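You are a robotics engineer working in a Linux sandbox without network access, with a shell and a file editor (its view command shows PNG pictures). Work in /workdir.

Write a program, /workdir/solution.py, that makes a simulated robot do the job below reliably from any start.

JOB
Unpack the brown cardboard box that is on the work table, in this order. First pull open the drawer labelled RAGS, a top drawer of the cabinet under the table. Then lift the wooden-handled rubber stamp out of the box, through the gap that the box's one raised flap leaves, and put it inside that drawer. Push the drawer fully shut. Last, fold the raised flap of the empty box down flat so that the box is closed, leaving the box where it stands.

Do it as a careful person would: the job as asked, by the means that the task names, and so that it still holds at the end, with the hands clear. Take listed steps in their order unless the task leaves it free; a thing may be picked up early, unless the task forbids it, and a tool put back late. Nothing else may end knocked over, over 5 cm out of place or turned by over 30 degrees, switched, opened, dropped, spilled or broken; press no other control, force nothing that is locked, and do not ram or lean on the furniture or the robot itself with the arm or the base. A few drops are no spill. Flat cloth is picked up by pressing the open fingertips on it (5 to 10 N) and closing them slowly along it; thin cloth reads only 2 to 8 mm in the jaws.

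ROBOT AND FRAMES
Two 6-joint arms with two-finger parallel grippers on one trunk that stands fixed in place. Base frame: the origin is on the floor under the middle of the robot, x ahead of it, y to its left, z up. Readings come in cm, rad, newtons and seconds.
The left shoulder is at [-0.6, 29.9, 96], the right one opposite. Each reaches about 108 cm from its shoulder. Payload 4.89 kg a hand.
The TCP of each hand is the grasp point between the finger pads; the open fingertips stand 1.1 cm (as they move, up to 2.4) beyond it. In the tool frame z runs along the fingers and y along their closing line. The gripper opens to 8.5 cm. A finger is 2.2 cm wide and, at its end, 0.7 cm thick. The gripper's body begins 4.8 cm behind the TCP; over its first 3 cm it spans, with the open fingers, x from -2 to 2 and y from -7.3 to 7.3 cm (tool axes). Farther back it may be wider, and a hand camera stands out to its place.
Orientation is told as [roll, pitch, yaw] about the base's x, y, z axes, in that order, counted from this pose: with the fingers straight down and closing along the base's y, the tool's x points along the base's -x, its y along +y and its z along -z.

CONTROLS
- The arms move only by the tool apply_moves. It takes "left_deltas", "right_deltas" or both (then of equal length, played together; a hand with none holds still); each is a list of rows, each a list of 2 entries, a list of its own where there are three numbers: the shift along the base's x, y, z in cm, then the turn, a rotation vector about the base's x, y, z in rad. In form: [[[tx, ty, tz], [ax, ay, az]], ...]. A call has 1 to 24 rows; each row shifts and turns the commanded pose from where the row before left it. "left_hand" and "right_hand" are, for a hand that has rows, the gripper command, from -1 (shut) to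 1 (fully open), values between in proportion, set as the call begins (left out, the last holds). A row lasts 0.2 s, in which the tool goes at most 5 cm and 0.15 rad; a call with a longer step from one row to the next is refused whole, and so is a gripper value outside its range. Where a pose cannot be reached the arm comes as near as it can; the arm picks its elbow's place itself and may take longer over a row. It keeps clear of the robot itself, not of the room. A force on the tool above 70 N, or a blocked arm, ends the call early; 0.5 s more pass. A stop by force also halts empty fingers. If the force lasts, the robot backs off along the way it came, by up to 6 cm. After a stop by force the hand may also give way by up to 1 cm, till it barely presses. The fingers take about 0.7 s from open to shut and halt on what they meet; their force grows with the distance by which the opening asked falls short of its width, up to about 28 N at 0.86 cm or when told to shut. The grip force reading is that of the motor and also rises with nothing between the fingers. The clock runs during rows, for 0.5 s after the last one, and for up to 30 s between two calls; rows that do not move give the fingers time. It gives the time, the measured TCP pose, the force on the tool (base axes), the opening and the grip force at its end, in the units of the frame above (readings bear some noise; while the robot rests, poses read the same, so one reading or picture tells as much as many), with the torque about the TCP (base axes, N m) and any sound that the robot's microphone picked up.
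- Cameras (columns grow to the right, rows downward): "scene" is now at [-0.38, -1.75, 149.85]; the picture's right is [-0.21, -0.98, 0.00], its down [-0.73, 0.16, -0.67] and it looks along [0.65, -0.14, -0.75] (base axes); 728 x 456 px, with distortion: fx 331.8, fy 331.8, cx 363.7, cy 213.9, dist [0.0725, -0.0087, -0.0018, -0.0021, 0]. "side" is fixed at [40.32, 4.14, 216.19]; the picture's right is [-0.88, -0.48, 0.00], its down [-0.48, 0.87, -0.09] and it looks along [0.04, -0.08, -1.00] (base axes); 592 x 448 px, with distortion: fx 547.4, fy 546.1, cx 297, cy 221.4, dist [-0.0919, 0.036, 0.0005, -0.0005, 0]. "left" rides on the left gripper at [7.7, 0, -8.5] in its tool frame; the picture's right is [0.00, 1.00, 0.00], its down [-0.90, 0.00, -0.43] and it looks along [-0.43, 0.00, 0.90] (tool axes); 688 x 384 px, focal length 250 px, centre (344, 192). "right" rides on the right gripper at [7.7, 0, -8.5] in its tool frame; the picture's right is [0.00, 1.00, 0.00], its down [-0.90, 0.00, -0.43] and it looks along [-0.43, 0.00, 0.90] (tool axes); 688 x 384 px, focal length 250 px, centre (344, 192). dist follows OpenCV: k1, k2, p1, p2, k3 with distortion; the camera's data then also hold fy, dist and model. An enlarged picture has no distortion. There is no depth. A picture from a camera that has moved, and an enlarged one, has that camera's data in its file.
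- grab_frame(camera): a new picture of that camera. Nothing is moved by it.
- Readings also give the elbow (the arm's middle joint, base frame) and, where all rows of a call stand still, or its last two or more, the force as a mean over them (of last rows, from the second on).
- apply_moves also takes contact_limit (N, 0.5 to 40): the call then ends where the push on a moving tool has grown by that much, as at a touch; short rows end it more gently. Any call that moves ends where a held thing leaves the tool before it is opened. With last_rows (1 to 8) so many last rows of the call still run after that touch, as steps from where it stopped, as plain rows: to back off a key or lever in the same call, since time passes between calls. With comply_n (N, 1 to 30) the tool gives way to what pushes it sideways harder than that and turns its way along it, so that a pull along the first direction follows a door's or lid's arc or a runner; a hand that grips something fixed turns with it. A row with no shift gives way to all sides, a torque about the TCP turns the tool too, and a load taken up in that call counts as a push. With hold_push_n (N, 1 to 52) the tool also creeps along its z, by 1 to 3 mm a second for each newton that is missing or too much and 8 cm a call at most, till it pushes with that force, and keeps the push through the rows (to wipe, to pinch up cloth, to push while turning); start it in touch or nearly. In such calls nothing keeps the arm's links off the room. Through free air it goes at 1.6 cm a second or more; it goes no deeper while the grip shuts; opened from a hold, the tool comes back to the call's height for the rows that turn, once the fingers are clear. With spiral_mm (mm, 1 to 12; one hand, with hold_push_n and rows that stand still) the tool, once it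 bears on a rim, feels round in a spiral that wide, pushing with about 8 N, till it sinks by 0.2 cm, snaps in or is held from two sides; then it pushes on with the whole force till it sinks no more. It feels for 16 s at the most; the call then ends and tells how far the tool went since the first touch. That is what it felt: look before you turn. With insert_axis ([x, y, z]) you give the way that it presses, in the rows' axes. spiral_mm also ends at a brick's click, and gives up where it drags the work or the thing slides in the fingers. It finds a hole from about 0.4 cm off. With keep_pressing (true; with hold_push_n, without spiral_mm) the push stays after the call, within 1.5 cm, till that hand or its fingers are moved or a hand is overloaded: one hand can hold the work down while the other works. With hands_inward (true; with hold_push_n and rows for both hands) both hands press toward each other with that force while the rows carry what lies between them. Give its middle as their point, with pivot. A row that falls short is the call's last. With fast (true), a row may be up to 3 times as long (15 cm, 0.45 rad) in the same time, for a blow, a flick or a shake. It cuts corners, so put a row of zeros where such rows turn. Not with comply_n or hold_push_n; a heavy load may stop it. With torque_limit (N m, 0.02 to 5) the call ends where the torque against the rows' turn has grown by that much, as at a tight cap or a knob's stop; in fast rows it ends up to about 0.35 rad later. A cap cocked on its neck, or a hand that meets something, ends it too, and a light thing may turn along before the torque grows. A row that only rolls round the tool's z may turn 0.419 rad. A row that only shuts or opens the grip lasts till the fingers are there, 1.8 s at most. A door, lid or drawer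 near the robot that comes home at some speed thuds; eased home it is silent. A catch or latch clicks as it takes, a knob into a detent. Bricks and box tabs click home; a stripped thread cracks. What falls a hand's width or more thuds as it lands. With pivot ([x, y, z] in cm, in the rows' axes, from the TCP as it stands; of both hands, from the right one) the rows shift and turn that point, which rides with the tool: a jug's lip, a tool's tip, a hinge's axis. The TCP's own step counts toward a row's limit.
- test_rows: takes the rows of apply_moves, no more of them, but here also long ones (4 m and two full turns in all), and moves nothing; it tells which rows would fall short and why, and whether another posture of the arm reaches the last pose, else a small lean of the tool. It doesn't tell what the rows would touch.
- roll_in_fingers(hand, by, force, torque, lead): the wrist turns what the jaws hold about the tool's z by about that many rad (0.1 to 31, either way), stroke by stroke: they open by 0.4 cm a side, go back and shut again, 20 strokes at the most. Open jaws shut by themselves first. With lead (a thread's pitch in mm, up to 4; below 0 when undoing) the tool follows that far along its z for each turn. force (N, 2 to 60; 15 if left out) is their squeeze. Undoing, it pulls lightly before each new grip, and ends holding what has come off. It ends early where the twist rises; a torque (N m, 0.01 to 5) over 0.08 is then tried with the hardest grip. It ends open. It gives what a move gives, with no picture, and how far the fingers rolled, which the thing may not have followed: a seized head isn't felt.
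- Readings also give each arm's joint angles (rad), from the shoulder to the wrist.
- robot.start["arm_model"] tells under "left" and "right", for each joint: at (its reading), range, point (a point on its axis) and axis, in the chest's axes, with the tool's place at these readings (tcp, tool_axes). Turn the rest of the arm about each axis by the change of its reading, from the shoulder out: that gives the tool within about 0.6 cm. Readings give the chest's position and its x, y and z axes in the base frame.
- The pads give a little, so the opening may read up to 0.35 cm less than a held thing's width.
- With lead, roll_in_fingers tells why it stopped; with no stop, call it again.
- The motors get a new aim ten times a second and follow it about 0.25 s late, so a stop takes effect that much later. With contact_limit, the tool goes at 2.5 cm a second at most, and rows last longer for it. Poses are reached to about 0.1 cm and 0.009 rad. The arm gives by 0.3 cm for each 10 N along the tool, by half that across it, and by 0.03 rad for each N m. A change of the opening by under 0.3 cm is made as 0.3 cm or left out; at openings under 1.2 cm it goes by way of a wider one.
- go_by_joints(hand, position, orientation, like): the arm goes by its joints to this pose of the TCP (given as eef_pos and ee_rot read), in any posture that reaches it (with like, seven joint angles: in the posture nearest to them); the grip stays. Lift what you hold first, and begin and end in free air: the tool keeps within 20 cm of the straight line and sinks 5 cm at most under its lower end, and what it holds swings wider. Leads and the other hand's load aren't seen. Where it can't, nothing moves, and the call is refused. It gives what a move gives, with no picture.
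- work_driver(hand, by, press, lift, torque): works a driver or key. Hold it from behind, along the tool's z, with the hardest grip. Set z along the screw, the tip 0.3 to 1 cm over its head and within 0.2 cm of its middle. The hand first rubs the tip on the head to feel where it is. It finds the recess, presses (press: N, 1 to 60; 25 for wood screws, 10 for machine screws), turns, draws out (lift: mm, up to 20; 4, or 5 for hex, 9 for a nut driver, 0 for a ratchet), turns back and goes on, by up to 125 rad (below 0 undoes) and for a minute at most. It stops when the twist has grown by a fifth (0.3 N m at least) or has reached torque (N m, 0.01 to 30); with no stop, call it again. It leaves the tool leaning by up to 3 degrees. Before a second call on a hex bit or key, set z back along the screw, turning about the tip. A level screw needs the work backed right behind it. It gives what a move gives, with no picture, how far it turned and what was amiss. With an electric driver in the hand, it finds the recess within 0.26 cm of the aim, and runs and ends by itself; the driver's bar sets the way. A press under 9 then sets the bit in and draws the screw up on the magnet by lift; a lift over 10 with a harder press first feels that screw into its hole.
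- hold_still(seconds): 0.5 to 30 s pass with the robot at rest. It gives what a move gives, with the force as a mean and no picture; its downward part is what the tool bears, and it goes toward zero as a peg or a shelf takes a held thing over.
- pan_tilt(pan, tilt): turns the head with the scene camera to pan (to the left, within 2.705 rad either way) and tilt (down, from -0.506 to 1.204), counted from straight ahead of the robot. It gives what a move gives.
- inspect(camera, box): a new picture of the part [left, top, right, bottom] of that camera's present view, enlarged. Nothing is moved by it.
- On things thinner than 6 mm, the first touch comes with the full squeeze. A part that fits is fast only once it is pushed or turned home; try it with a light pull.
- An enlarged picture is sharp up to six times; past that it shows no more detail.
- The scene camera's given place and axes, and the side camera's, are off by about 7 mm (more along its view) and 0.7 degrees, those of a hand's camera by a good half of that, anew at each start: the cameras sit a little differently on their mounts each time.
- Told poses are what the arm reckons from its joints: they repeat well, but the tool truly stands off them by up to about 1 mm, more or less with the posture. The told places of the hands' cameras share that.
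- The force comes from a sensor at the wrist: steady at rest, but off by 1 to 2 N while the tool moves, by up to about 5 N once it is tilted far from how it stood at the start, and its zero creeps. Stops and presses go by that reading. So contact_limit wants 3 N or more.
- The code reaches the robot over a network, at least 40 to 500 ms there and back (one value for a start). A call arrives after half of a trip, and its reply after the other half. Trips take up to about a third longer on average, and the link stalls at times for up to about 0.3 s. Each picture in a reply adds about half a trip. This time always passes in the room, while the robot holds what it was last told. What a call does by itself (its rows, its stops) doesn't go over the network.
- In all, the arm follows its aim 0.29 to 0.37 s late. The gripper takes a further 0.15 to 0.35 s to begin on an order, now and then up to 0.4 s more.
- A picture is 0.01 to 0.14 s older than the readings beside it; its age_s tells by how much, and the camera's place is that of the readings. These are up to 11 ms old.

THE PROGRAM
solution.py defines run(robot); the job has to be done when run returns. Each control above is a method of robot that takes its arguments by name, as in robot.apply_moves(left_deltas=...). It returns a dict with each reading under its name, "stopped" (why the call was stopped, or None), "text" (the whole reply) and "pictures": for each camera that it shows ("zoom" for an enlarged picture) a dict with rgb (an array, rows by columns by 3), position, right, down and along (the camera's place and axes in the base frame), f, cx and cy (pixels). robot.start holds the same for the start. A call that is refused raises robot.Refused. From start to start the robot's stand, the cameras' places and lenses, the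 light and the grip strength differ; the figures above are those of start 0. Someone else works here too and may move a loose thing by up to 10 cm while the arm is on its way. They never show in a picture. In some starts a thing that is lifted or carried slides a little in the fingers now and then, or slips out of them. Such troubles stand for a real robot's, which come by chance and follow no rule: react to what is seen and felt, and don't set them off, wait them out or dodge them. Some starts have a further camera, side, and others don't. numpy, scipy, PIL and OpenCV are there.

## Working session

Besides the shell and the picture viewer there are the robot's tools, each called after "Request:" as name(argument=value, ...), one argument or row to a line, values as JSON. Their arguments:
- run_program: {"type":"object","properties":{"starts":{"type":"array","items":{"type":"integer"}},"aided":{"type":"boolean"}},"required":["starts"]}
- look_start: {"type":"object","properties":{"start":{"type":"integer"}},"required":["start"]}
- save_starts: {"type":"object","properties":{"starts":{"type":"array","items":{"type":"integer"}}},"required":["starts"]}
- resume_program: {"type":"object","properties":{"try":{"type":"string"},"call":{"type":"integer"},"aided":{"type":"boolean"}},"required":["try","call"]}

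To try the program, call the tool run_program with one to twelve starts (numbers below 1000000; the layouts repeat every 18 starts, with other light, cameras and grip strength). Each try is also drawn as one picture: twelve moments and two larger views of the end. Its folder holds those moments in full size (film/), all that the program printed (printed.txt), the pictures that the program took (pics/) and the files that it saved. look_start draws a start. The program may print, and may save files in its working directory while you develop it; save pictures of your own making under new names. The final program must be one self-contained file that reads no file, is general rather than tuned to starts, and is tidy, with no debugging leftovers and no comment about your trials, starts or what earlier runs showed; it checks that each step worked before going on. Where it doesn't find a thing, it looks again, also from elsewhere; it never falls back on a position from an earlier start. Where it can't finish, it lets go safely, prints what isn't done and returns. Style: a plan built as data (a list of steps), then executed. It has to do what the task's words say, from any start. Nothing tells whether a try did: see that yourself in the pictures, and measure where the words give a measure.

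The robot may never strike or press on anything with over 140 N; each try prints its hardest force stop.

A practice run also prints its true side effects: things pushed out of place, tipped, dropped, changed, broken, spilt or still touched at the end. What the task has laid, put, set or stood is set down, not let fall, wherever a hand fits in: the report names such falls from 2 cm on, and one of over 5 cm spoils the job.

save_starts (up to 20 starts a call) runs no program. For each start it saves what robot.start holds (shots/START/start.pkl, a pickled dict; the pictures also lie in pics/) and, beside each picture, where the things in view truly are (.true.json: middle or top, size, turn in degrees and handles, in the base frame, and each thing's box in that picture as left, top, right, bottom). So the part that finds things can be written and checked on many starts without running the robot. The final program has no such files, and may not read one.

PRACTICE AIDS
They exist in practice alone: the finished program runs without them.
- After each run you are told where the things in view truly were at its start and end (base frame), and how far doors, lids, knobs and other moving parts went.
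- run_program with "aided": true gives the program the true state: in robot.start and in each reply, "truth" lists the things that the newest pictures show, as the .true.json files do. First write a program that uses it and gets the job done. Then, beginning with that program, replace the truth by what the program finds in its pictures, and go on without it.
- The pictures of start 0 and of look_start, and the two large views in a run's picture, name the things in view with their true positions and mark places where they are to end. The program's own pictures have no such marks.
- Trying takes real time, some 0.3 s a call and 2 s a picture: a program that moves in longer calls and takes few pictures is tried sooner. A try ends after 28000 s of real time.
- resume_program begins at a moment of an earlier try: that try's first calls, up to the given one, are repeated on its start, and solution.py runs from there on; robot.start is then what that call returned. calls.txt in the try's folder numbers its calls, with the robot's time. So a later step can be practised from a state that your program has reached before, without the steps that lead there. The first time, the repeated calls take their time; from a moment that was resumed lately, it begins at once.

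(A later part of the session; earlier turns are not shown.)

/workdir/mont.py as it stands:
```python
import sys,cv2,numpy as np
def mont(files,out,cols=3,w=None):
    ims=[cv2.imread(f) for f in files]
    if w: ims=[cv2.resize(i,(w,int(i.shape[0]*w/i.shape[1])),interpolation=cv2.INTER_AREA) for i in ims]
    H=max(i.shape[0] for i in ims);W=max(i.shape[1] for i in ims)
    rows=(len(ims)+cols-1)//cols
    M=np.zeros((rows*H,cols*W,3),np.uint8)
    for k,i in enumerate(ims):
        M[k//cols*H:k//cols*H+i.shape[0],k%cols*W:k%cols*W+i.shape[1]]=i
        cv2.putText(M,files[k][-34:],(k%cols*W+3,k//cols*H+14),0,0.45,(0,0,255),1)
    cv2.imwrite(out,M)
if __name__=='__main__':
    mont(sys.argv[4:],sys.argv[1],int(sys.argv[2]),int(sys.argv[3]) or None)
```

View /tmp/a.png

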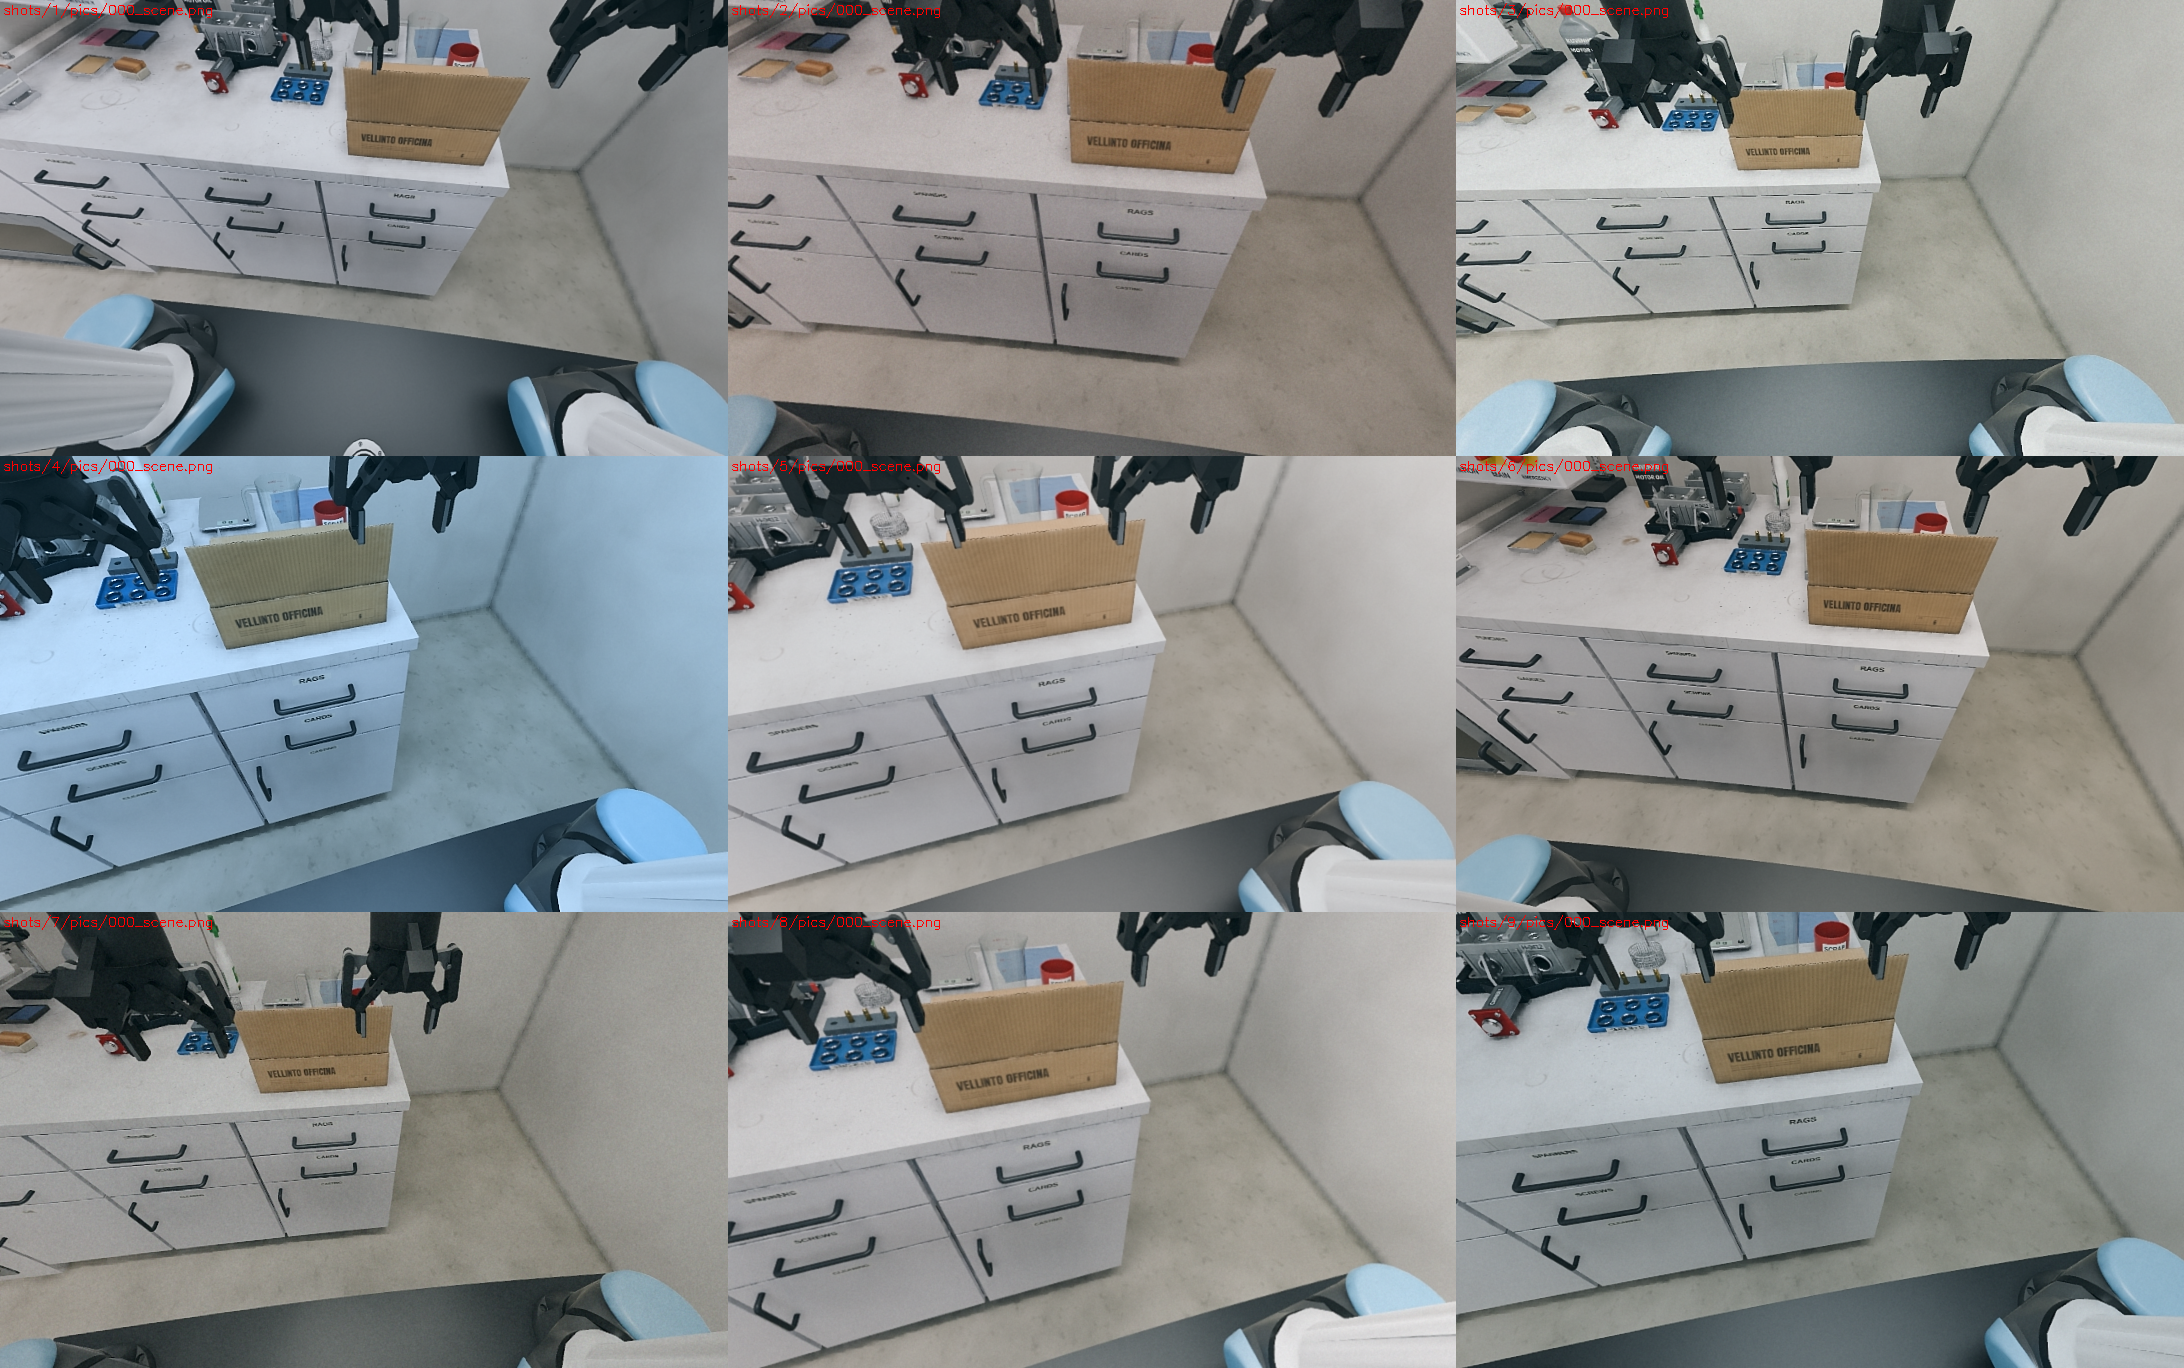

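View /tmp/b.png

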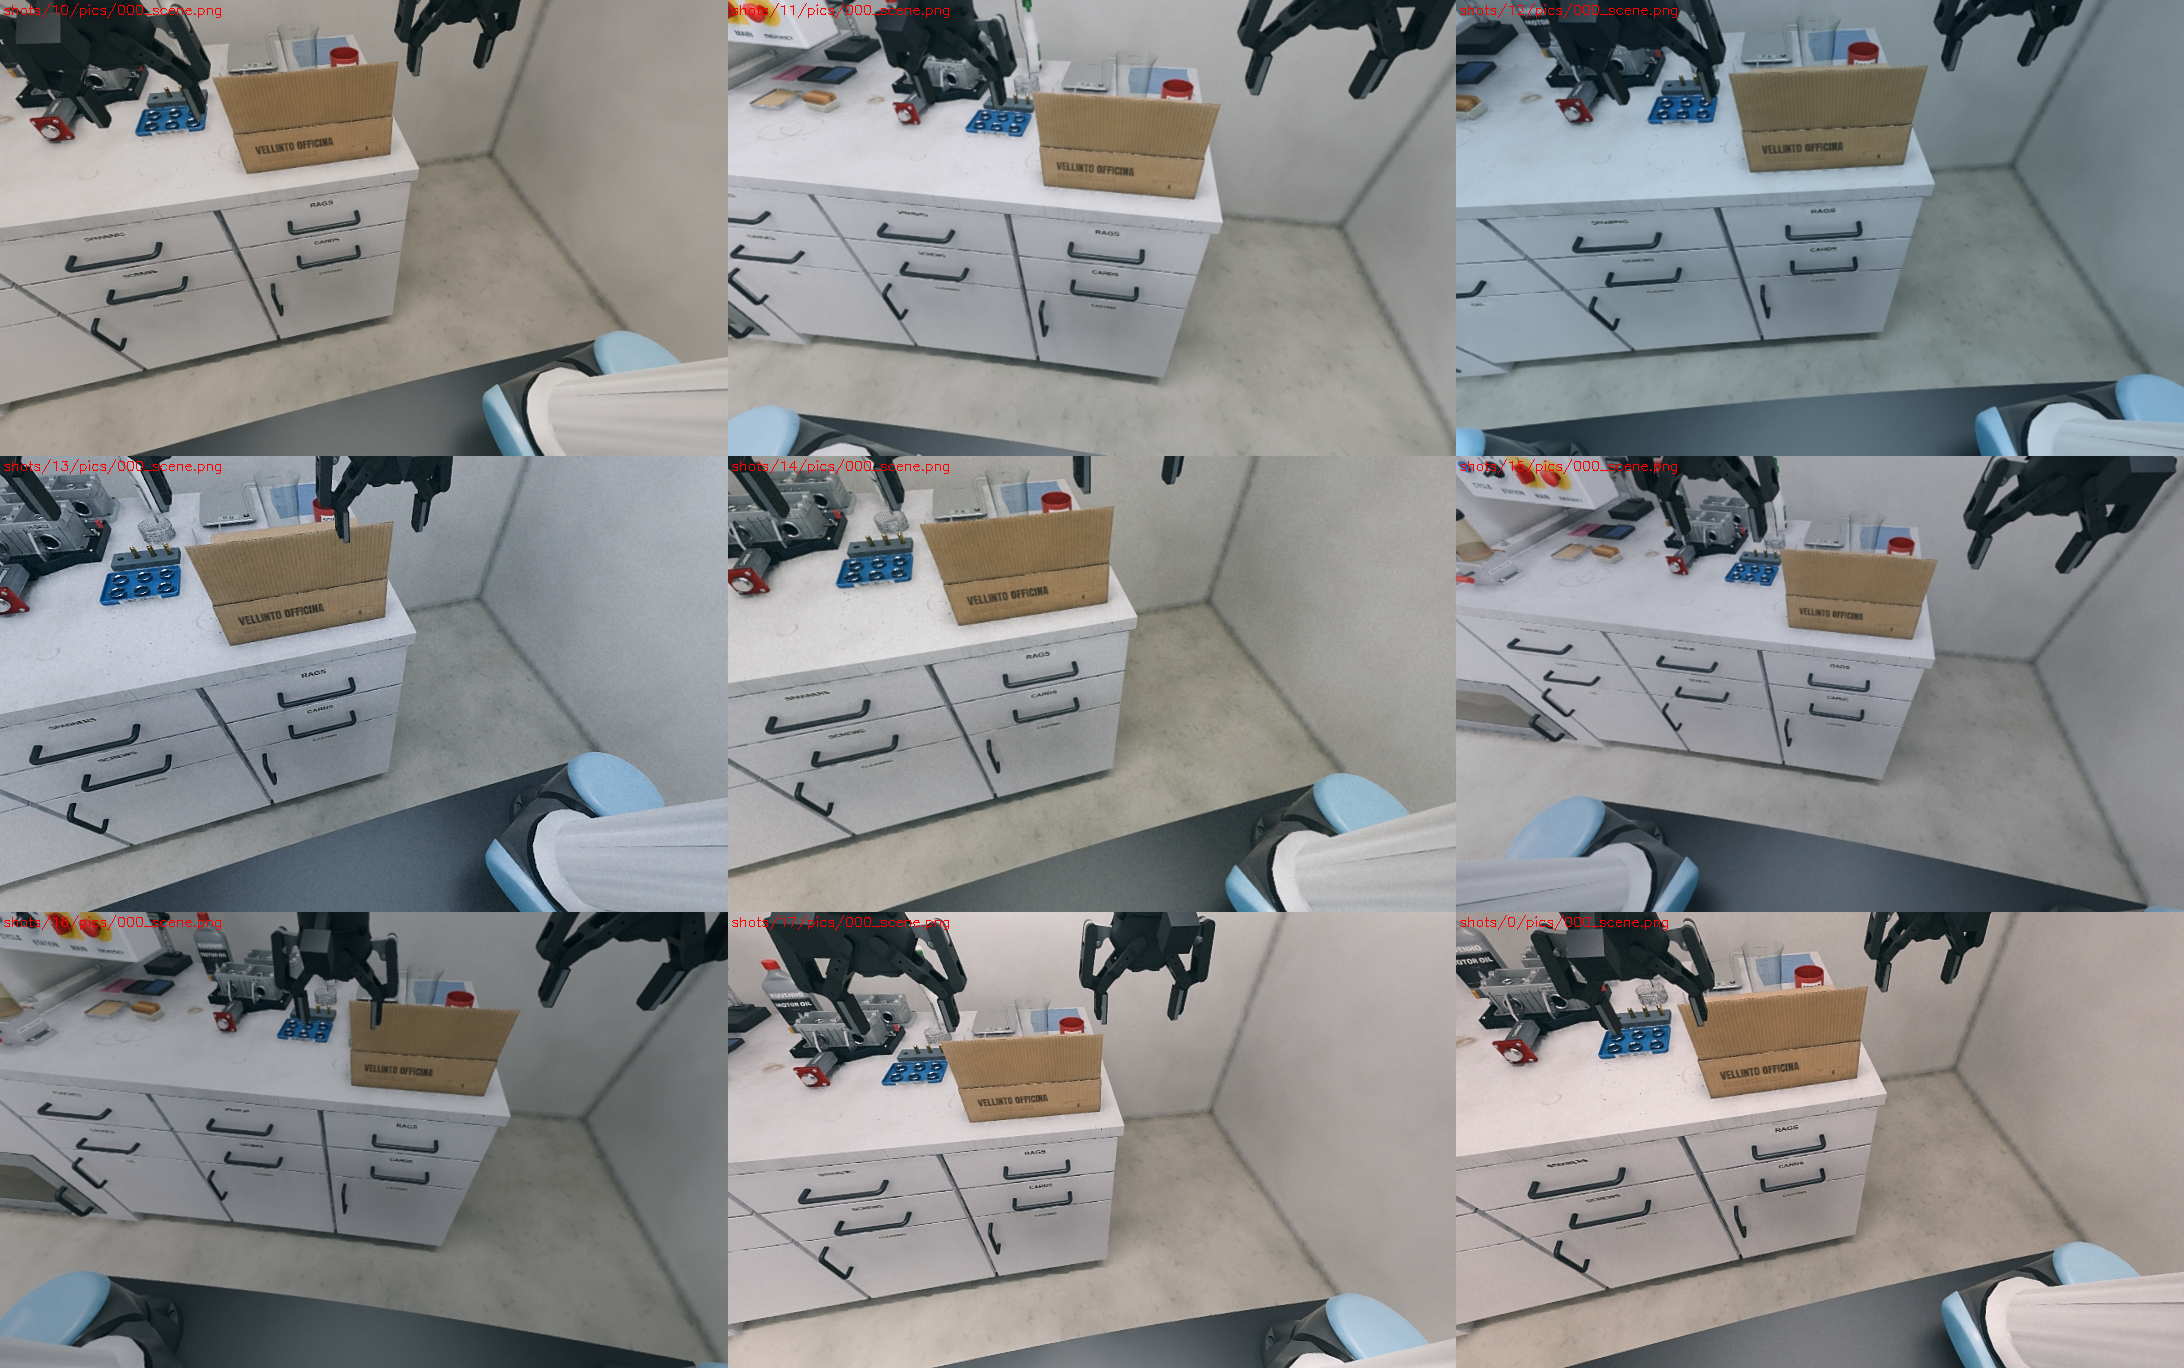

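```bash
cd /workdir; python3 mont.py /tmp/a.png 3 0 shots/{1,2,3,4,5,6}/pics/000_side.png;python3 mont.py /tmp/b.png 3 0 shots/{1,2,3}/pics/000_left.png shots/{1,2,3}/pics/000_right.png; python3 -c "
import cv2
i=cv2.imread('shots/0/pics/000_side.png')[30:290,50:330]
cv2.imwrite('/tmp/c.png',cv2.resize(i,None,fx=4,fy=4,interpolation=cv2.INTER_CUBIC))"
```

```text
(no output)
```

View /tmp/a.png

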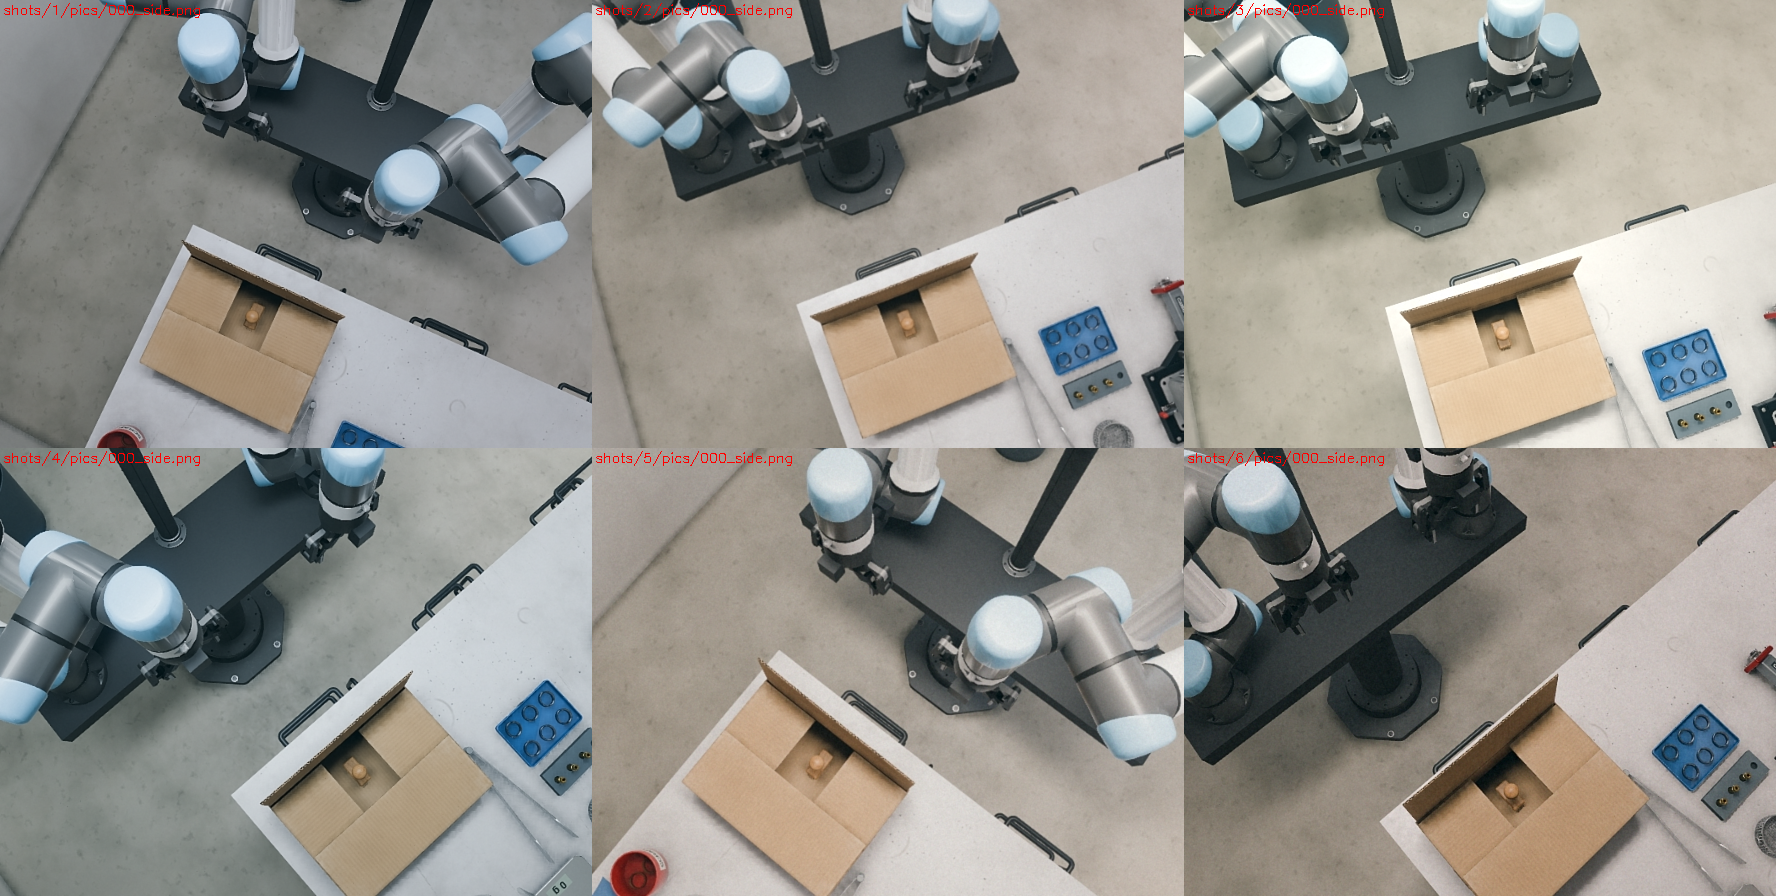

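View /tmp/c.png

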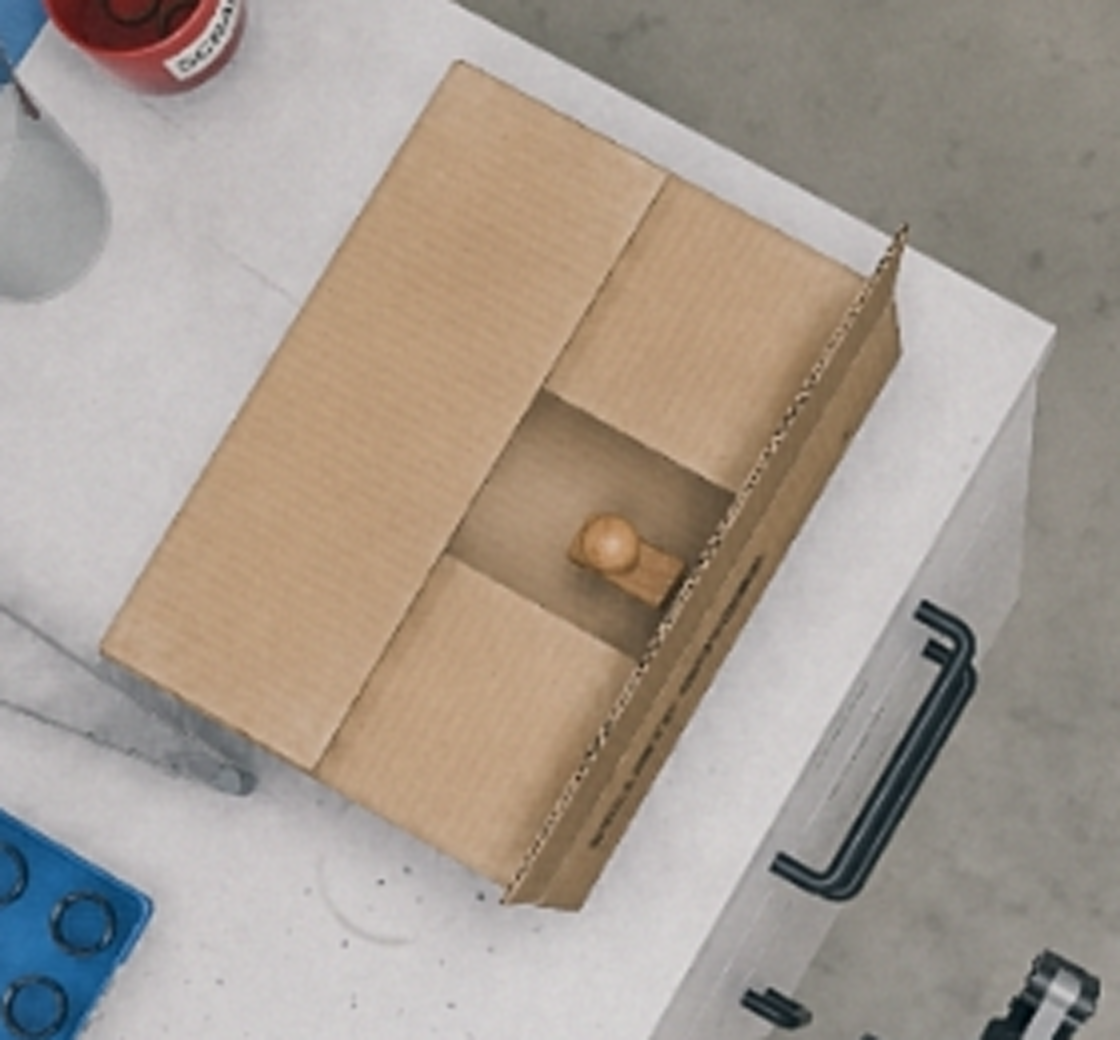

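```bash
cd /workdir; cat > geo.py <<'E'
import numpy as np,cv2,json,pickle
def load(path):
    d=json.load(open(path[:-4]+'.json'))
    d={k:(np.array(v) if isinstance(v,list) else v) for k,v in d.items()}
    d['rgb']=cv2.imread(path)[:,:,::-1].copy()
    return d
def K(p): return np.array([[p['f'],0,p['cx']],[0,p.get('fy',p['f']),p['cy']],[0,0,1.]])
def Rm(p): return np.array([p['right'],p['down'],p['along']],float)
def ray(p,uv):
    n=cv2.undistortPoints(np.array(uv,float).reshape(-1,1,2),K(p),np.array(p.get('dist',np.zeros(5)),float)).reshape(-1,2)
    d=np.c_[n,np.ones(len(n))]@Rm(p)
    return d/np.linalg.norm(d,axis=1)[:,None]
def proj(p,P):
    c=(np.array(P,float).reshape(-1,3)-p['position'])@Rm(p).T
    return cv2.projectPoints(c,np.zeros(3),np.zeros(3),K(p),np.array(p.get('dist',np.zeros(5)),float))[0].reshape(-1,2)
def tri(*obs):
    A=np.zeros((3,3));b=np.zeros(3)
    for p,uv in obs:
        d=ray(p,uv)[0];M=np.eye(3)-np.outer(d,d);A+=M;b+=M@p['position']
    return np.linalg.solve(A,b)
def onplane(p,uv,ax,v):
    d=ray(p,uv);t=(v-p['position'][ax])/d[:,ax]
    return p['position']+t[:,None]*d
E
python3 -c "
from geo import *
L,R,S,O=[load(f'shots/0/pics/000_{c}.png') for c in('left','right','scene','side')]
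print('table corner',tri((L,(148,211)),(R,(311,196)),(S,(430,182)),(O,(50+1055/4,30+327/4))))
print('table corner low',tri((L,(151,204)),(R,(313,189)),(S,(429,192))))
print('box bl',tri((L,(186,241)),(R,(341,228)),(S,(402,165))))
print('handle root',tri((L,(250,187)),(R,(386,174)),(S,(366,223)),(O,(50+920/4,30+605/4))))
print('handle root',tri((L,(324,187)),(R,(461,174)),(S,(298,233)),(O,(50+775/4,30+860/4))))
print('gap',onplane(O,[(50+543/4,30+388/4),(50+448/4,30+550/4)],2,105.4))
print(proj(O,[69,-6,100.7])*4-[200,120])
"
```

```text
table corner [ 54.84405442 -29.90753354  94.22344759]
table corner low [ 54.21180949 -29.98304596  92.11334903]
box bl [ 62.35459687 -24.56706475  94.202736  ]
handle root [ 54.97977367 -13.6618105   82.38555689]
handle root [55.07338407  4.27717264 82.43621013]
gap [[ 75.09816173 -10.9483232  105.4       ]
 [ 75.10060268  -1.16603138 105.4       ]]
[[611.83259512 542.60114788]]
```

```bash
cd /workdir; cat > base.py <<'E'
import numpy as np, cv2, pickle
from scipy.spatial.transform import Rotation as Rot
R0=np.diag([-1.,1,-1])
def rpy(r,p,y): return Rot.from_euler('xyz',[r,p,y]).as_matrix()@R0
def frame(z,x):
    z=np.array(z,float);z/=np.linalg.norm(z);x=np.array(x,float);x-=z*(x@z);x/=np.linalg.norm(x)
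    return np.c_[x,np.cross(z,x),z]
class Bot:
    def __init__(s,robot):
        s.r=robot;s.last=robot.start;s.n=0
    def pose(s,h): return np.array(s.last[h+'_eef_pos']),rpy(*s.last[h+'_ee_rot'])
    def rows(s,h,p=None,R=None,step=3.,turn=.13,n=None):
        p0,Ra=s.pose(h)
        d=np.zeros(3) if p is None else np.array(p,float)-p0
        w=np.zeros(3) if R is None else Rot.from_matrix(R@Ra.T).as_rotvec()
        n=n or max(1,int(np.ceil(np.linalg.norm(d)/step)),int(np.ceil(np.linalg.norm(w)/turn)))
        return [[(d/n).tolist(),(w/n).tolist()]]*n
    def go(s,h,p=None,R=None,step=3.,turn=.13,grip=None,n=None,**kw):
        rows=s.rows(h,p,R,step,turn,n)
        if grip is not None: kw[h+'_hand']=grip
        for i in range(0,len(rows),24):
            s.last=s.r.apply_moves(**{h+'_deltas':rows[i:i+24]},**kw)
            if s.last['stopped']: break
        s.say(h,p)
        return s.last
    def say(s,h,p=None):
        l=s.last
        print(f"t={l['clock']} {h} want {None if p is None else np.round(p,2)} at",l[h+'_eef_pos'],l[h+'_ee_rot'],'F',l[h+'_wrist_force'],'M',l[h+'_moment'],'open',l[h+'_opening'],l[h+'_gripper_force'],'q',l[h+'_joint angles'],'STOP',l['stopped'],list(l.get('pictures',{})))
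    def test(s,h,p,R):
        t=s.r.test_rows(**{h+'_deltas':s.rows(h,p,R,n=8)});print('test',h,p,t['text'])
    def pic(s,c): return s.r.grab_frame(camera=c)['pictures'][c]
E
cat base.py > solution.py; cat >> solution.py <<'E'
def run(robot):
    b=Bot(robot)
    print(robot.start['truth'])
    b.go('left',[37,30,130]); print(b.last['text']); print(b.last.keys())
    b.pic('scene')
    a=np.radians(45)
    for sgn in (1,-1):
        for deg in (30,45,60):
            a=np.radians(deg)
            R=frame([np.sin(a),0,-np.cos(a)],[0,sgn,0])
            for h in('left','right'):
                print(sgn,deg,end=' ');b.test(h,[51.2,-4.5,81.5],R)
                print(sgn,deg,end=' ');b.test(h,[24,-4.5,81.5],R)
    b.go('right',[40,-6,110],rpy(0,-0.3,0)); b.pic('right')
    b.go('right',[38,-6,95],rpy(0,-0.6,0)); b.pic('right');b.pic('scene')
    b.go('right',[40,-6,130],rpy(0,0,0))
    b.go('right',[69,-6,128],rpy(0,0,0)); b.pic('right')
    b.go('right',None,rpy(0,0,-1.57)); b.pic('right');b.pic('scene')
    for g in (0.4,0.2,0,-1):
        b.go('right',None,None,grip=g,n=5); b.pic('right');robot.inspect(camera='scene',box=[200,0,400,125])
    b.go('right',None,None,grip=1,n=5)
    b.test('right',None,rpy(0,0,-3.14))
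    b.go('right',None,rpy(0,0,-3.14)); b.pic('right');b.pic('scene')
    b.go('right',[69,-6,115]); b.pic('right');b.pic('scene')
E
```

```text
(no output)
```

Request:
run_program(
  starts=[0],
  aided=true,
)

```text
start 0: the program ran to its end; ended at 48 s after 57 calls; force stops 0; side effects: none; picture: runs/002_start0/film.png
truly, at the start (base frame, cm): rag drawer middle [69.4, -4.5, 80.0], slid to 0.0 (shut 0.0, open 40.0); rubber stamp middle [69.0, -6.0, 98.5], turned 0.0 degrees; cardboard box front flap middle [61.1, -6.0, 112.2], turned to 6.0 degrees (shut -90.0, open 60.0); cardboard box right flap middle [75.0, -17.6, 105.2], turned to -90.0 degrees (shut -90.0, open 60.0); cardboard box left flap middle [75.0, 5.6, 105.2], turned to -90.0 degrees (shut -90.0, open 60.0)
truly, at the end (base frame, cm): rag drawer middle [69.4, -4.5, 80.0], slid to 0.0 (shut 0.0, open 40.0); rubber stamp middle [69.0, -6.0, 98.5], turned 0.0 degrees; cardboard box front flap middle [61.1, -6.0, 112.2], turned to 6.0 degrees (shut -90.0, open 60.0); cardboard box back flap middle [81.6, -6.0, 105.7], turned to -90.0 degrees (shut -90.0, open 60.0); cardboard box right flap middle [75.0, -17.6, 105.2], turned to -90.0 degrees (shut -90.0, open 60.0); cardboard box left flap middle [75.0, 5.6, 105.2], turned to -90.0 degrees (shut -90.0, open 60.0); cardboard box middle [75.0, -6.0, 99.6], turned -90.0 degrees; steel tongs middle [96.4, 17.6, 95.2], turned 2.0 degrees; valve seat ring middle [85.5, 26.6, 94.9], turned 0.0 degrees; measuring jug middle [110.5, -5.0, 101.2], turned 90.0 degrees; valve seat ring middle [91.4, 26.7, 94.9], turned 20.0 degrees
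truly, parts that move: rag drawer slides from 0 (shut) to 400 (open) mm: 0 at the start, 0 to 0 on the way, 0 at the end; cardboard box front flap turns from -90 (shut) to 60 (open) degrees: 6 at the start, 6 to 6 on the way, 6 at the end; cardboard box right flap turns from -90 (shut) to 60 (open) degrees: -90 at the start, -90 to -90 on the way, -90 at the end; cardboard box left flap turns from -90 (shut) to 60 (open) degrees: -90 at the start, -90 to -90 on the way, -90 at the end; cardboard box back flap turns from -90 (shut) to 60 (open) degrees: -90 at the start, -90 to -90 on the way, -90 at the end; card drawer slides from 0 (shut) to 400 (open) mm: 0 at the start, 0 to 0 on the way, 0 at the end
 the base axes)
t=11.1 right want [ 40  -6 110] at [39.96, -6.05, 109.95] [-0.004, -0.297, 0.0] F [1.1, -0.3, 0.3] M [0.05, 0.13, 0.02] open 8.52 0.1 q [0.627, -0.124, 0.0, 1.887, 2.004, 1.745, 0.607] STOP None []
t=13.6 right want [38 -6 95] at [37.98, -5.98, 95.12] [0.005, -0.604, -0.004] F [1.6, -0.5, 0.1] M [0.08, 0.16, 0.03] open 8.52 0.0 q [0.763, 0.037, 0.0, 2.327, 2.827, 1.972, 0.668] STOP None []
t=17.6 right want [ 40  -6 130] at [39.94, -6.02, 129.97] [0.002, -0.003, 0.003] F [0.1, 0.3, -0.2] M [-0.04, 0.02, 0.0] open 8.52 0.0 q [0.539, 0.037, 0.0, 1.122, 1.162, 1.571, 0.538] STOP None []
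t=20.7 right want [ 69  -6 128] at [66.64, -5.99, 128.1] [0.002, -0.002, 0.003] F [0.4, 0.7, -0.2] M [-0.11, 0.04, 0.01] open 8.52 0.0 q [0.344, 0.791, 0.0, 0.044, 0.834, 1.569, 0.34] STOP None []
t=24.6 right want None at [66.57, -6.07, 128.01] [0.0, 0.002, -1.571] F [0.3, 0.2, -0.1] M [-0.04, 0.06, -0.01] open 8.52 0.0 q [0.344, 0.763, 0.0, 0.101, 0.864, 1.569, 1.913] STOP None []
t=27.9 right want None at [66.57, -6.06, 128.01] [0.0, 0.002, -1.569] F [0.5, 0.4, -0.2] M [-0.05, 0.07, 0.0] open 5.92 0.1 q [0.344, 0.763, 0.0, 0.101, 0.864, 1.569, 1.913] STOP None []
t=30.9 right want None at [66.57, -6.06, 128.01] [0.0, 0.002, -1.569] F [0.2, 0.3, -1.0] M [-0.04, 0.04, -0.01] open 5.12 0.1 q [0.344, 0.763, 0.0, 0.101, 0.864, 1.569, 1.913] STOP None []
t=34.0 right want None at [66.57, -6.06, 128.01] [0.0, 0.002, -1.569] F [0.4, 0.1, -0.5] M [-0.02, 0.06, 0.0] open 4.2 0.0 q [0.344, 0.763, 0.0, 0.101, 0.864, 1.569, 1.913] STOP None []
t=37.4 right want None at [66.58, -6.06, 128.01] [0.0, 0.002, -1.569] F [0.7, 0.2, -0.3] M [-0.04, 0.1, -0.01] open 0.0 22.8 q [0.344, 0.763, 0.0, 0.101, 0.864, 1.569, 1.913] STOP None []
t=40.9 right want None at [66.57, -6.06, 128.01] [0.0, 0.002, -1.569] F [0.5, 0.0, -0.6] M [0.0, 0.08, 0.0] open 8.52 0.0 q [0.344, 0.763, 0.0, 0.101, 0.864, 1.569, 1.913] STOP None []
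test right None right hand would fall short: row 7, 8 (row 7: joint 6 at its end (1 is at the shoulder); short by 0.2 cm and 0.227 rad; another posture of the arm reaches the last pose)
t=44.0 right want None at [66.6, -6.07, 128.03] [-0.002, 0.002, -2.719] F [1.1, 0.2, -0.4] M [-0.04, 0.17, 0.0] open 8.52 0.1 q [0.344, 0.761, 0.0, 0.105, 0.867, 1.569, 3.061] STOP None []
t=46.7 right want [ 69  -6 115] at [69.06, -6.08, 115.01] [-0.002, 0.0, -2.718] F [0.3, -0.3, 0.1] M [0.04, 0.04, 0.02] open 8.52 0.1 q [0.332, 0.567, 0.0, 0.815, 1.382, 1.569, 3.049] STOP None []
```

```bash
cd /workdir; cut -c1-400 runs/002_start0/printed.txt | head -70; ls runs/002_start0 runs/002_start0/pics | grep -v json; head -20 runs/002_start0/calls.txt
```

```text
[{'name': 'rag drawer', 'centre': [69.4, -4.5, 80.0], 'handles': [[51.2, -4.5, 81.5]], 'moves': 'slides', 'axis': [-1.0, 0.0, 0.0], 'now': 0.0, 'shut_open': [0.0, 40.0]}, {'name': 'rubber stamp', 'centre': [69.0, -6.0, 98.5], 'size': [6.2, 3.2, 7.8], 'yaw': 0.0, 'tilt': 0, 'foot_top_z': [94.6, 102.4], 'handles': [[69.0, -6.0, 100.7]]}, {'name': 'cardboard box front flap', 'centre': [61.1, -6.0, 11
t=2.2 left want [ 37  30 130] at [36.95, 30.04, 129.95] [-0.003, 0.0, 0.0] F [0.2, -0.5, 0.2] M [0.09, 0.0, -0.02] open 8.52 0.0 q [-0.049, -0.346, 0.0, 1.433, 1.087, 1.567, -0.049] STOP None []
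clock: 2.2
left_eef_pos: [36.95, 30.04, 129.95]
left_ee_rot: [-0.003, 0.0, 0.0]
left_wrist_force: [0.2, -0.5, 0.2]
left_moment: [0.09, 0.0, -0.02]
left_opening: 8.52
left_gripper_force: 0.0
left_joint angles: [-0.049, -0.346, 0.0, 1.433, 1.087, 1.567, -0.049]
left_elbow: [-8.29, 40.61, 135.99]
right_eef_pos: [41.05, -23.68, 129.24]
right_ee_rot: [0.0, 0.0, 0.0]
right_wrist_force: [0.1, 0.1, -0.1]
right_moment: [-0.01, 0.01, 0.0]
right_opening: 8.52
right_gripper_force: 0.1
right_joint angles: [0.136, -0.206, 0.0, 1.36, 1.155, 1.571, 0.134]
right_elbow: [-2.69, -42.49, 137.61]
left joints allow a turn about the tool's z of: [2.967, -2.967]
chest position: [0.01, 0.01, 96.0]
chest axes: [[1.0, 0.0, 0.0], [0.0, 1.0, 0.0], [0.0, 0.0, 1.0]]
head pan, tilt: [-0.209, 0.841]
dict_keys(['stopped', 'text', 'clock', 'left_eef_pos', 'left_ee_rot', 'left_wrist_force', 'left_moment', 'left_opening', 'left_gripper_force', 'left_joint angles', 'left_elbow', 'right_eef_pos', 'right_ee_rot', 'right_wrist_force', 'right_moment', 'right_opening', 'right_gripper_force', 'right_joint angles', 'right_elbow', "left joints allow a turn about the tool's z of", 'chest position', 'chest 
1 30 test left [51.2, -4.5, 81.5] every row is in reach
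1 30 test left [24, -4.5, 81.5] every row is in reach
1 30 test right [51.2, -4.5, 81.5] every row is in reach
1 30 test right [24, -4.5, 81.5] every row is in reach
1 45 test left [51.2, -4.5, 81.5] every row is in reach
1 45 test left [24, -4.5, 81.5] left hand would fall short: row 8 (row 8: the arm would meet the robot's body; short by 1.2 cm and 0.035 rad; no clear posture reaches the last pose from here; it does with the tool turned by [0.0, 0.262, 0.0] rad about the base axes)
1 45 test right [51.2, -4.5, 81.5] every row is in reach
1 45 test right [24, -4.5, 81.5] right hand would fall short: row 8 (row 8: the arm would meet the robot's body; short by 1.1 cm and 0.035 rad; no clear posture reaches the last pose from here; it does with the tool turned by [0.0, 0.262, 0.0] rad about the base axes)
1 60 test left [51.2, -4.5, 81.5] every row is in reach
1 60 test left [24, -4.5, 81.5] left hand would fall short: row 8 (row 8: the arm would meet the robot's body; short by 2.5 cm and 0.07 rad; no clear posture reaches the last pose from here; it does with the tool turned by [0.0, 0.524, 0.0] rad about the base axes)
1 60 test right [51.2, -4.5, 81.5] every row is in reach
1 60 test right [24, -4.5, 81.5] right hand would fall short: row 8 (row 8: the arm would meet the robot's body; short by 2.3 cm and 0.07 rad; no clear posture reaches the last pose from here; it does with the tool turned by [0.0, 0.524, 0.0] rad about the base axes)
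-1 30 test left [51.2, -4.5, 81.5] every row is in reach
-1 30 test left [24, -4.5, 81.5] every row is in reach
-1 30 test right [51.2, -4.5, 81.5] every row is in reach
-1 30 test right [24, -4.5, 81.5] every row is in reach
-1 45 test left [51.2, -4.5, 81.5] every row is in reach
-1 45 test left [24, -4.5, 81.5] left hand would fall short: row 8 (row 8: the arm would meet the robot's body; short by 1.2 cm and 0.035 rad; no clear posture reaches the last pose from here; it does with the tool turned by [-0.14, 0.192, -0.122] rad about the base axes)
-1 45 test right [51.2, -4.5, 81.5] every row is in reach
-1 45 test right [24, -4.5, 81.5] right hand would fall short: row 8 (row 8: the arm would meet the robot's body; short by 1.1 cm and 0.035 rad; no clear posture reaches the last pose from here; it does with the tool turned by [-0.14, 0.192, -0.14] rad about the base axes)
-1 60 test left [51.2, -4.5, 81.5] every row is in reach
-1 60 test left [24, -4.5, 81.5] left hand would fall short: row 8 (row 8: the arm would meet the robot's body; short by 2.5 cm and 0.07 rad; no clear posture reaches the last pose from here; it does with the tool turned by [0.0, 0.524, 0.0] rad about the base axes)
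-1 60 test right [51.2, -4.5, 81.5] every row is in reach
-1 60 test right [24, -4.5, 81.5] right hand would fall short: row 8 (row 8: the arm would meet the robot's body; short by 2.3 cm and 0.07 rad; no clear posture reaches the last pose from here; it does with the tool turned by [0.0, 0.524, 0.0] rad about the base axes)
t=11.1 right want [ 40  -6 110] at [39.96, -6.05, 109.95] [-0.004, -0.297, 0.0] F [1.1, -0.3, 0.3] M [0.05, 0.13, 0.02] open 8.52 0.1 q [0.627, -0.124, 0.0, 1.887, 2.004, 1.745, 0.607] STOP None []
t=13.6 right want [38 -6 95] at [37.98, -5.98, 95.12] [0.005, -0.604, -0.004] F [1.6, -0.5, 0.1] M [0.08, 0.16, 0.03] open 8.52 0.0 q [0.763, 0.037, 0.0, 2.327, 2.827, 1.972, 0.668] STOP None []
t=17.6 right want [ 40  -6 130] at [39.94, -6.02, 129.97] [0.002, -0.003, 0.003] F [0.1, 0.3, -0.2] M [-0.04, 0.02, 0.0] open 8.52 0.0 q [0.539, 0.037, 0.0, 1.122, 1.162, 1.571, 0.538] STOP None []
t=20.7 right want [ 69  -6 128] at [66.64, -5.99, 128.1] [0.002, -0.002, 0.003] F [0.4, 0.7, -0.2] M [-0.11, 0.04, 0.01] open 8.52 0.0 q [0.344, 0.791, 0.0, 0.044, 0.834, 1.569, 0.34] STOP None []
t=24.6 right want None at [66.57, -6.07, 128.01] [0.0, 0.002, -1.571] F [0.3, 0.2, -0.1] M [-0.04, 0.06, -0.01] open 8.52 0.0 q [0.344, 0.763, 0.0, 0.101, 0.864, 1.569, 1.913] STOP None []
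t=27.9 right want None at [66.57, -6.06, 128.01] [0.0, 0.002, -1.569] F [0.5, 0.4, -0.2] M [-0.05, 0.07, 0.0] open 5.92 0.1 q [0.344, 0.763, 0.0, 0.101, 0.864, 1.569, 1.913] STOP None []
t=30.9 right want None at [66.57, -6.06, 128.01] [0.0, 0.002, -1.569] F [0.2, 0.3, -1.0] M [-0.04, 0.04, -0.01] open 5.12 0.1 q [0.344, 0.763, 0.0, 0.101, 0.864, 1.569, 1.913] STOP None []
t=34.0 right want None at [66.57, -6.06, 128.01] [0.0, 0.002, -1.569] F [0.4, 0.1, -0.5] M [-0.02, 0.06, 0.0] open 4.2 0.0 q [0.344, 0.763, 0.0, 0.101, 0.864, 1.569, 1.913] STOP None []
t=37.4 right want None at [66.58, -6.06, 128.01] [0.0, 0.002, -1.569] F [0.7, 0.2, -0.3] M [-0.04, 0.1, -0.01] open 0.0 22.8 q [0.344, 0.763, 0.0, 0.101, 0.864, 1.569, 1.913] STOP None []
t=40.9 right want None at [66.57, -6.06, 128.01] [0.0, 0.002, -1.569] F [0.5, 0.0, -0.6] M [0.0, 0.08, 0.0] open 8.52 0.0 q [0.344, 0.763, 0.0, 0.101, 0.864, 1.569, 1.913] STOP None []
test right None right hand would fall short: row 7, 8 (row 7: joint 6 at its end (1 is at the shoulder); short by 0.2 cm and 0.227 rad; another posture of the arm reaches the last pose)
t=44.0 right want None at [66.6, -6.07, 128.03] [-0.002, 0.002, -2.719] F [1.1, 0.2, -0.4] M [-0.04, 0.17, 0.0] open 8.52 0.1 q [0.344, 0.761, 0.0, 0.105, 0.867, 1.569, 3.061] STOP None []
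t=46.7 right want [ 69  -6 115] at [69.06, -6.08, 115.01] [-0.002, 0.0, -2.718] F [0.3, -0.3, 0.1] M [0.04, 0.04, 0.02] open 8.52 0.1 q [0.332, 0.567, 0.0, 0.815, 1.382, 1.569, 3.049] STOP None []
runs/002_start0:
calls.txt
film
film.png
pics
printed.txt
solution.py

runs/002_start0/pics:
000_left.png
000_right.png
000_scene.png
000_side.png
002_scene.png
029_right.png
032_right.png
033_scene.png
037_right.png
039_right.png
040_scene.png
042_right.png
043_zoom.png
046_right.png
047_zoom.png
049_right.png
050_zoom.png
053_right.png
054_zoom.png
059_right.png
060_scene.png
062_right.png
063_scene.png
1 2.2 s apply_moves
2 2.5 s grab_frame
3 2.9 s test_rows
4 3.1 s test_rows
5 3.3 s test_rows
6 3.6 s test_rows
7 3.8 s test_rows
8 4.1 s test_rows
9 4.3 s test_rows
10 4.5 s test_rows
11 4.8 s test_rows
12 5.0 s test_rows
13 5.2 s test_rows
14 5.5 s test_rows
15 5.7 s test_rows
16 6.0 s test_rows
17 6.2 s test_rows
18 6.4 s test_rows
19 6.7 s test_rows
20 6.9 s test_rows
```

View /workdir/runs/002_start0/film.png

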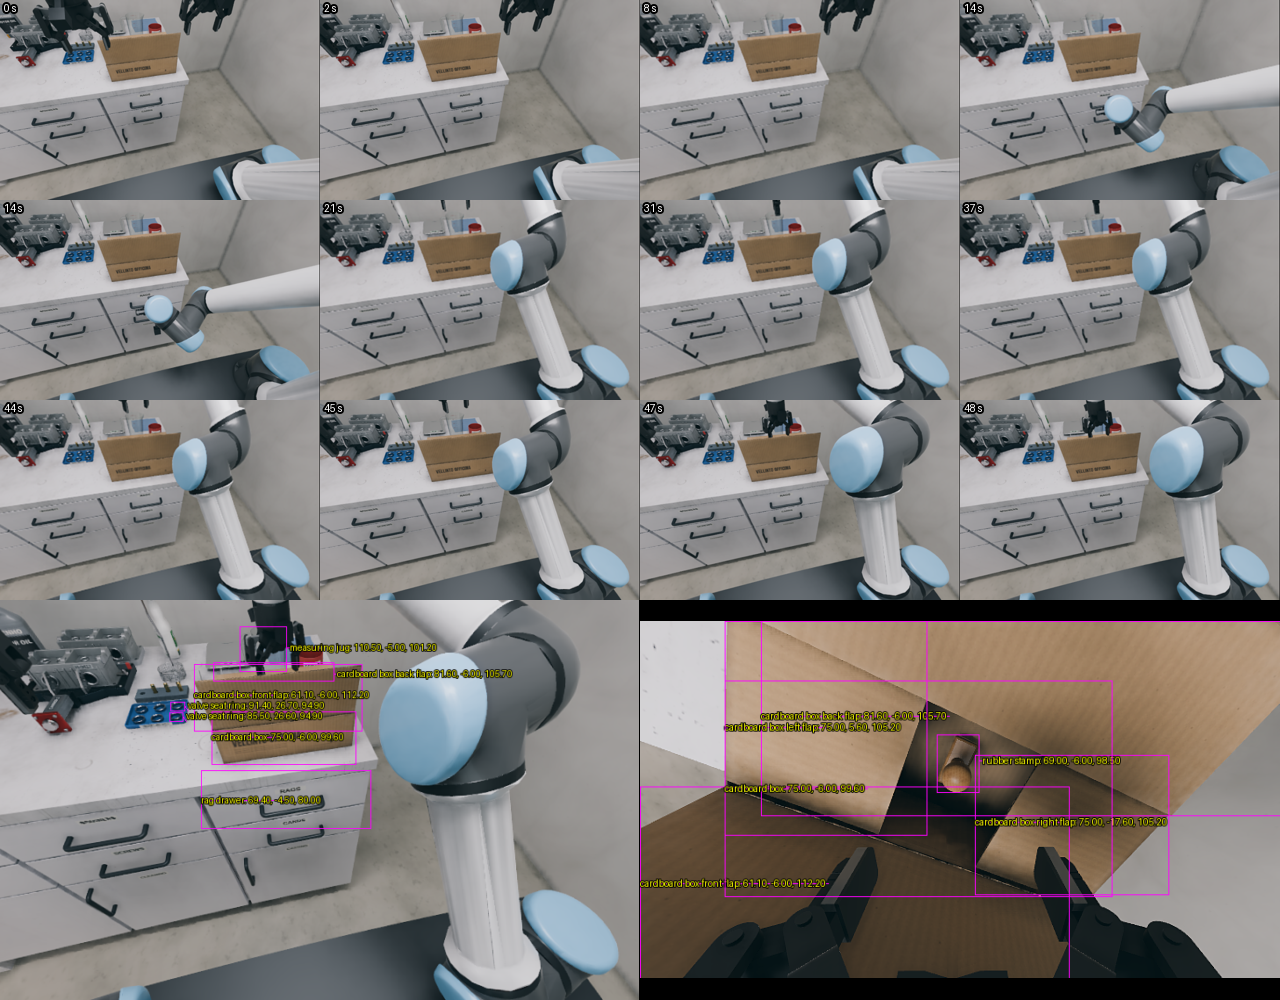

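```bash
cd /workdir; python3 mont.py /tmp/a.png 3 0 runs/002_start0/pics/{029,032,037,039,042,049,053,059,062}_right.png
```

```text
(no output)
```

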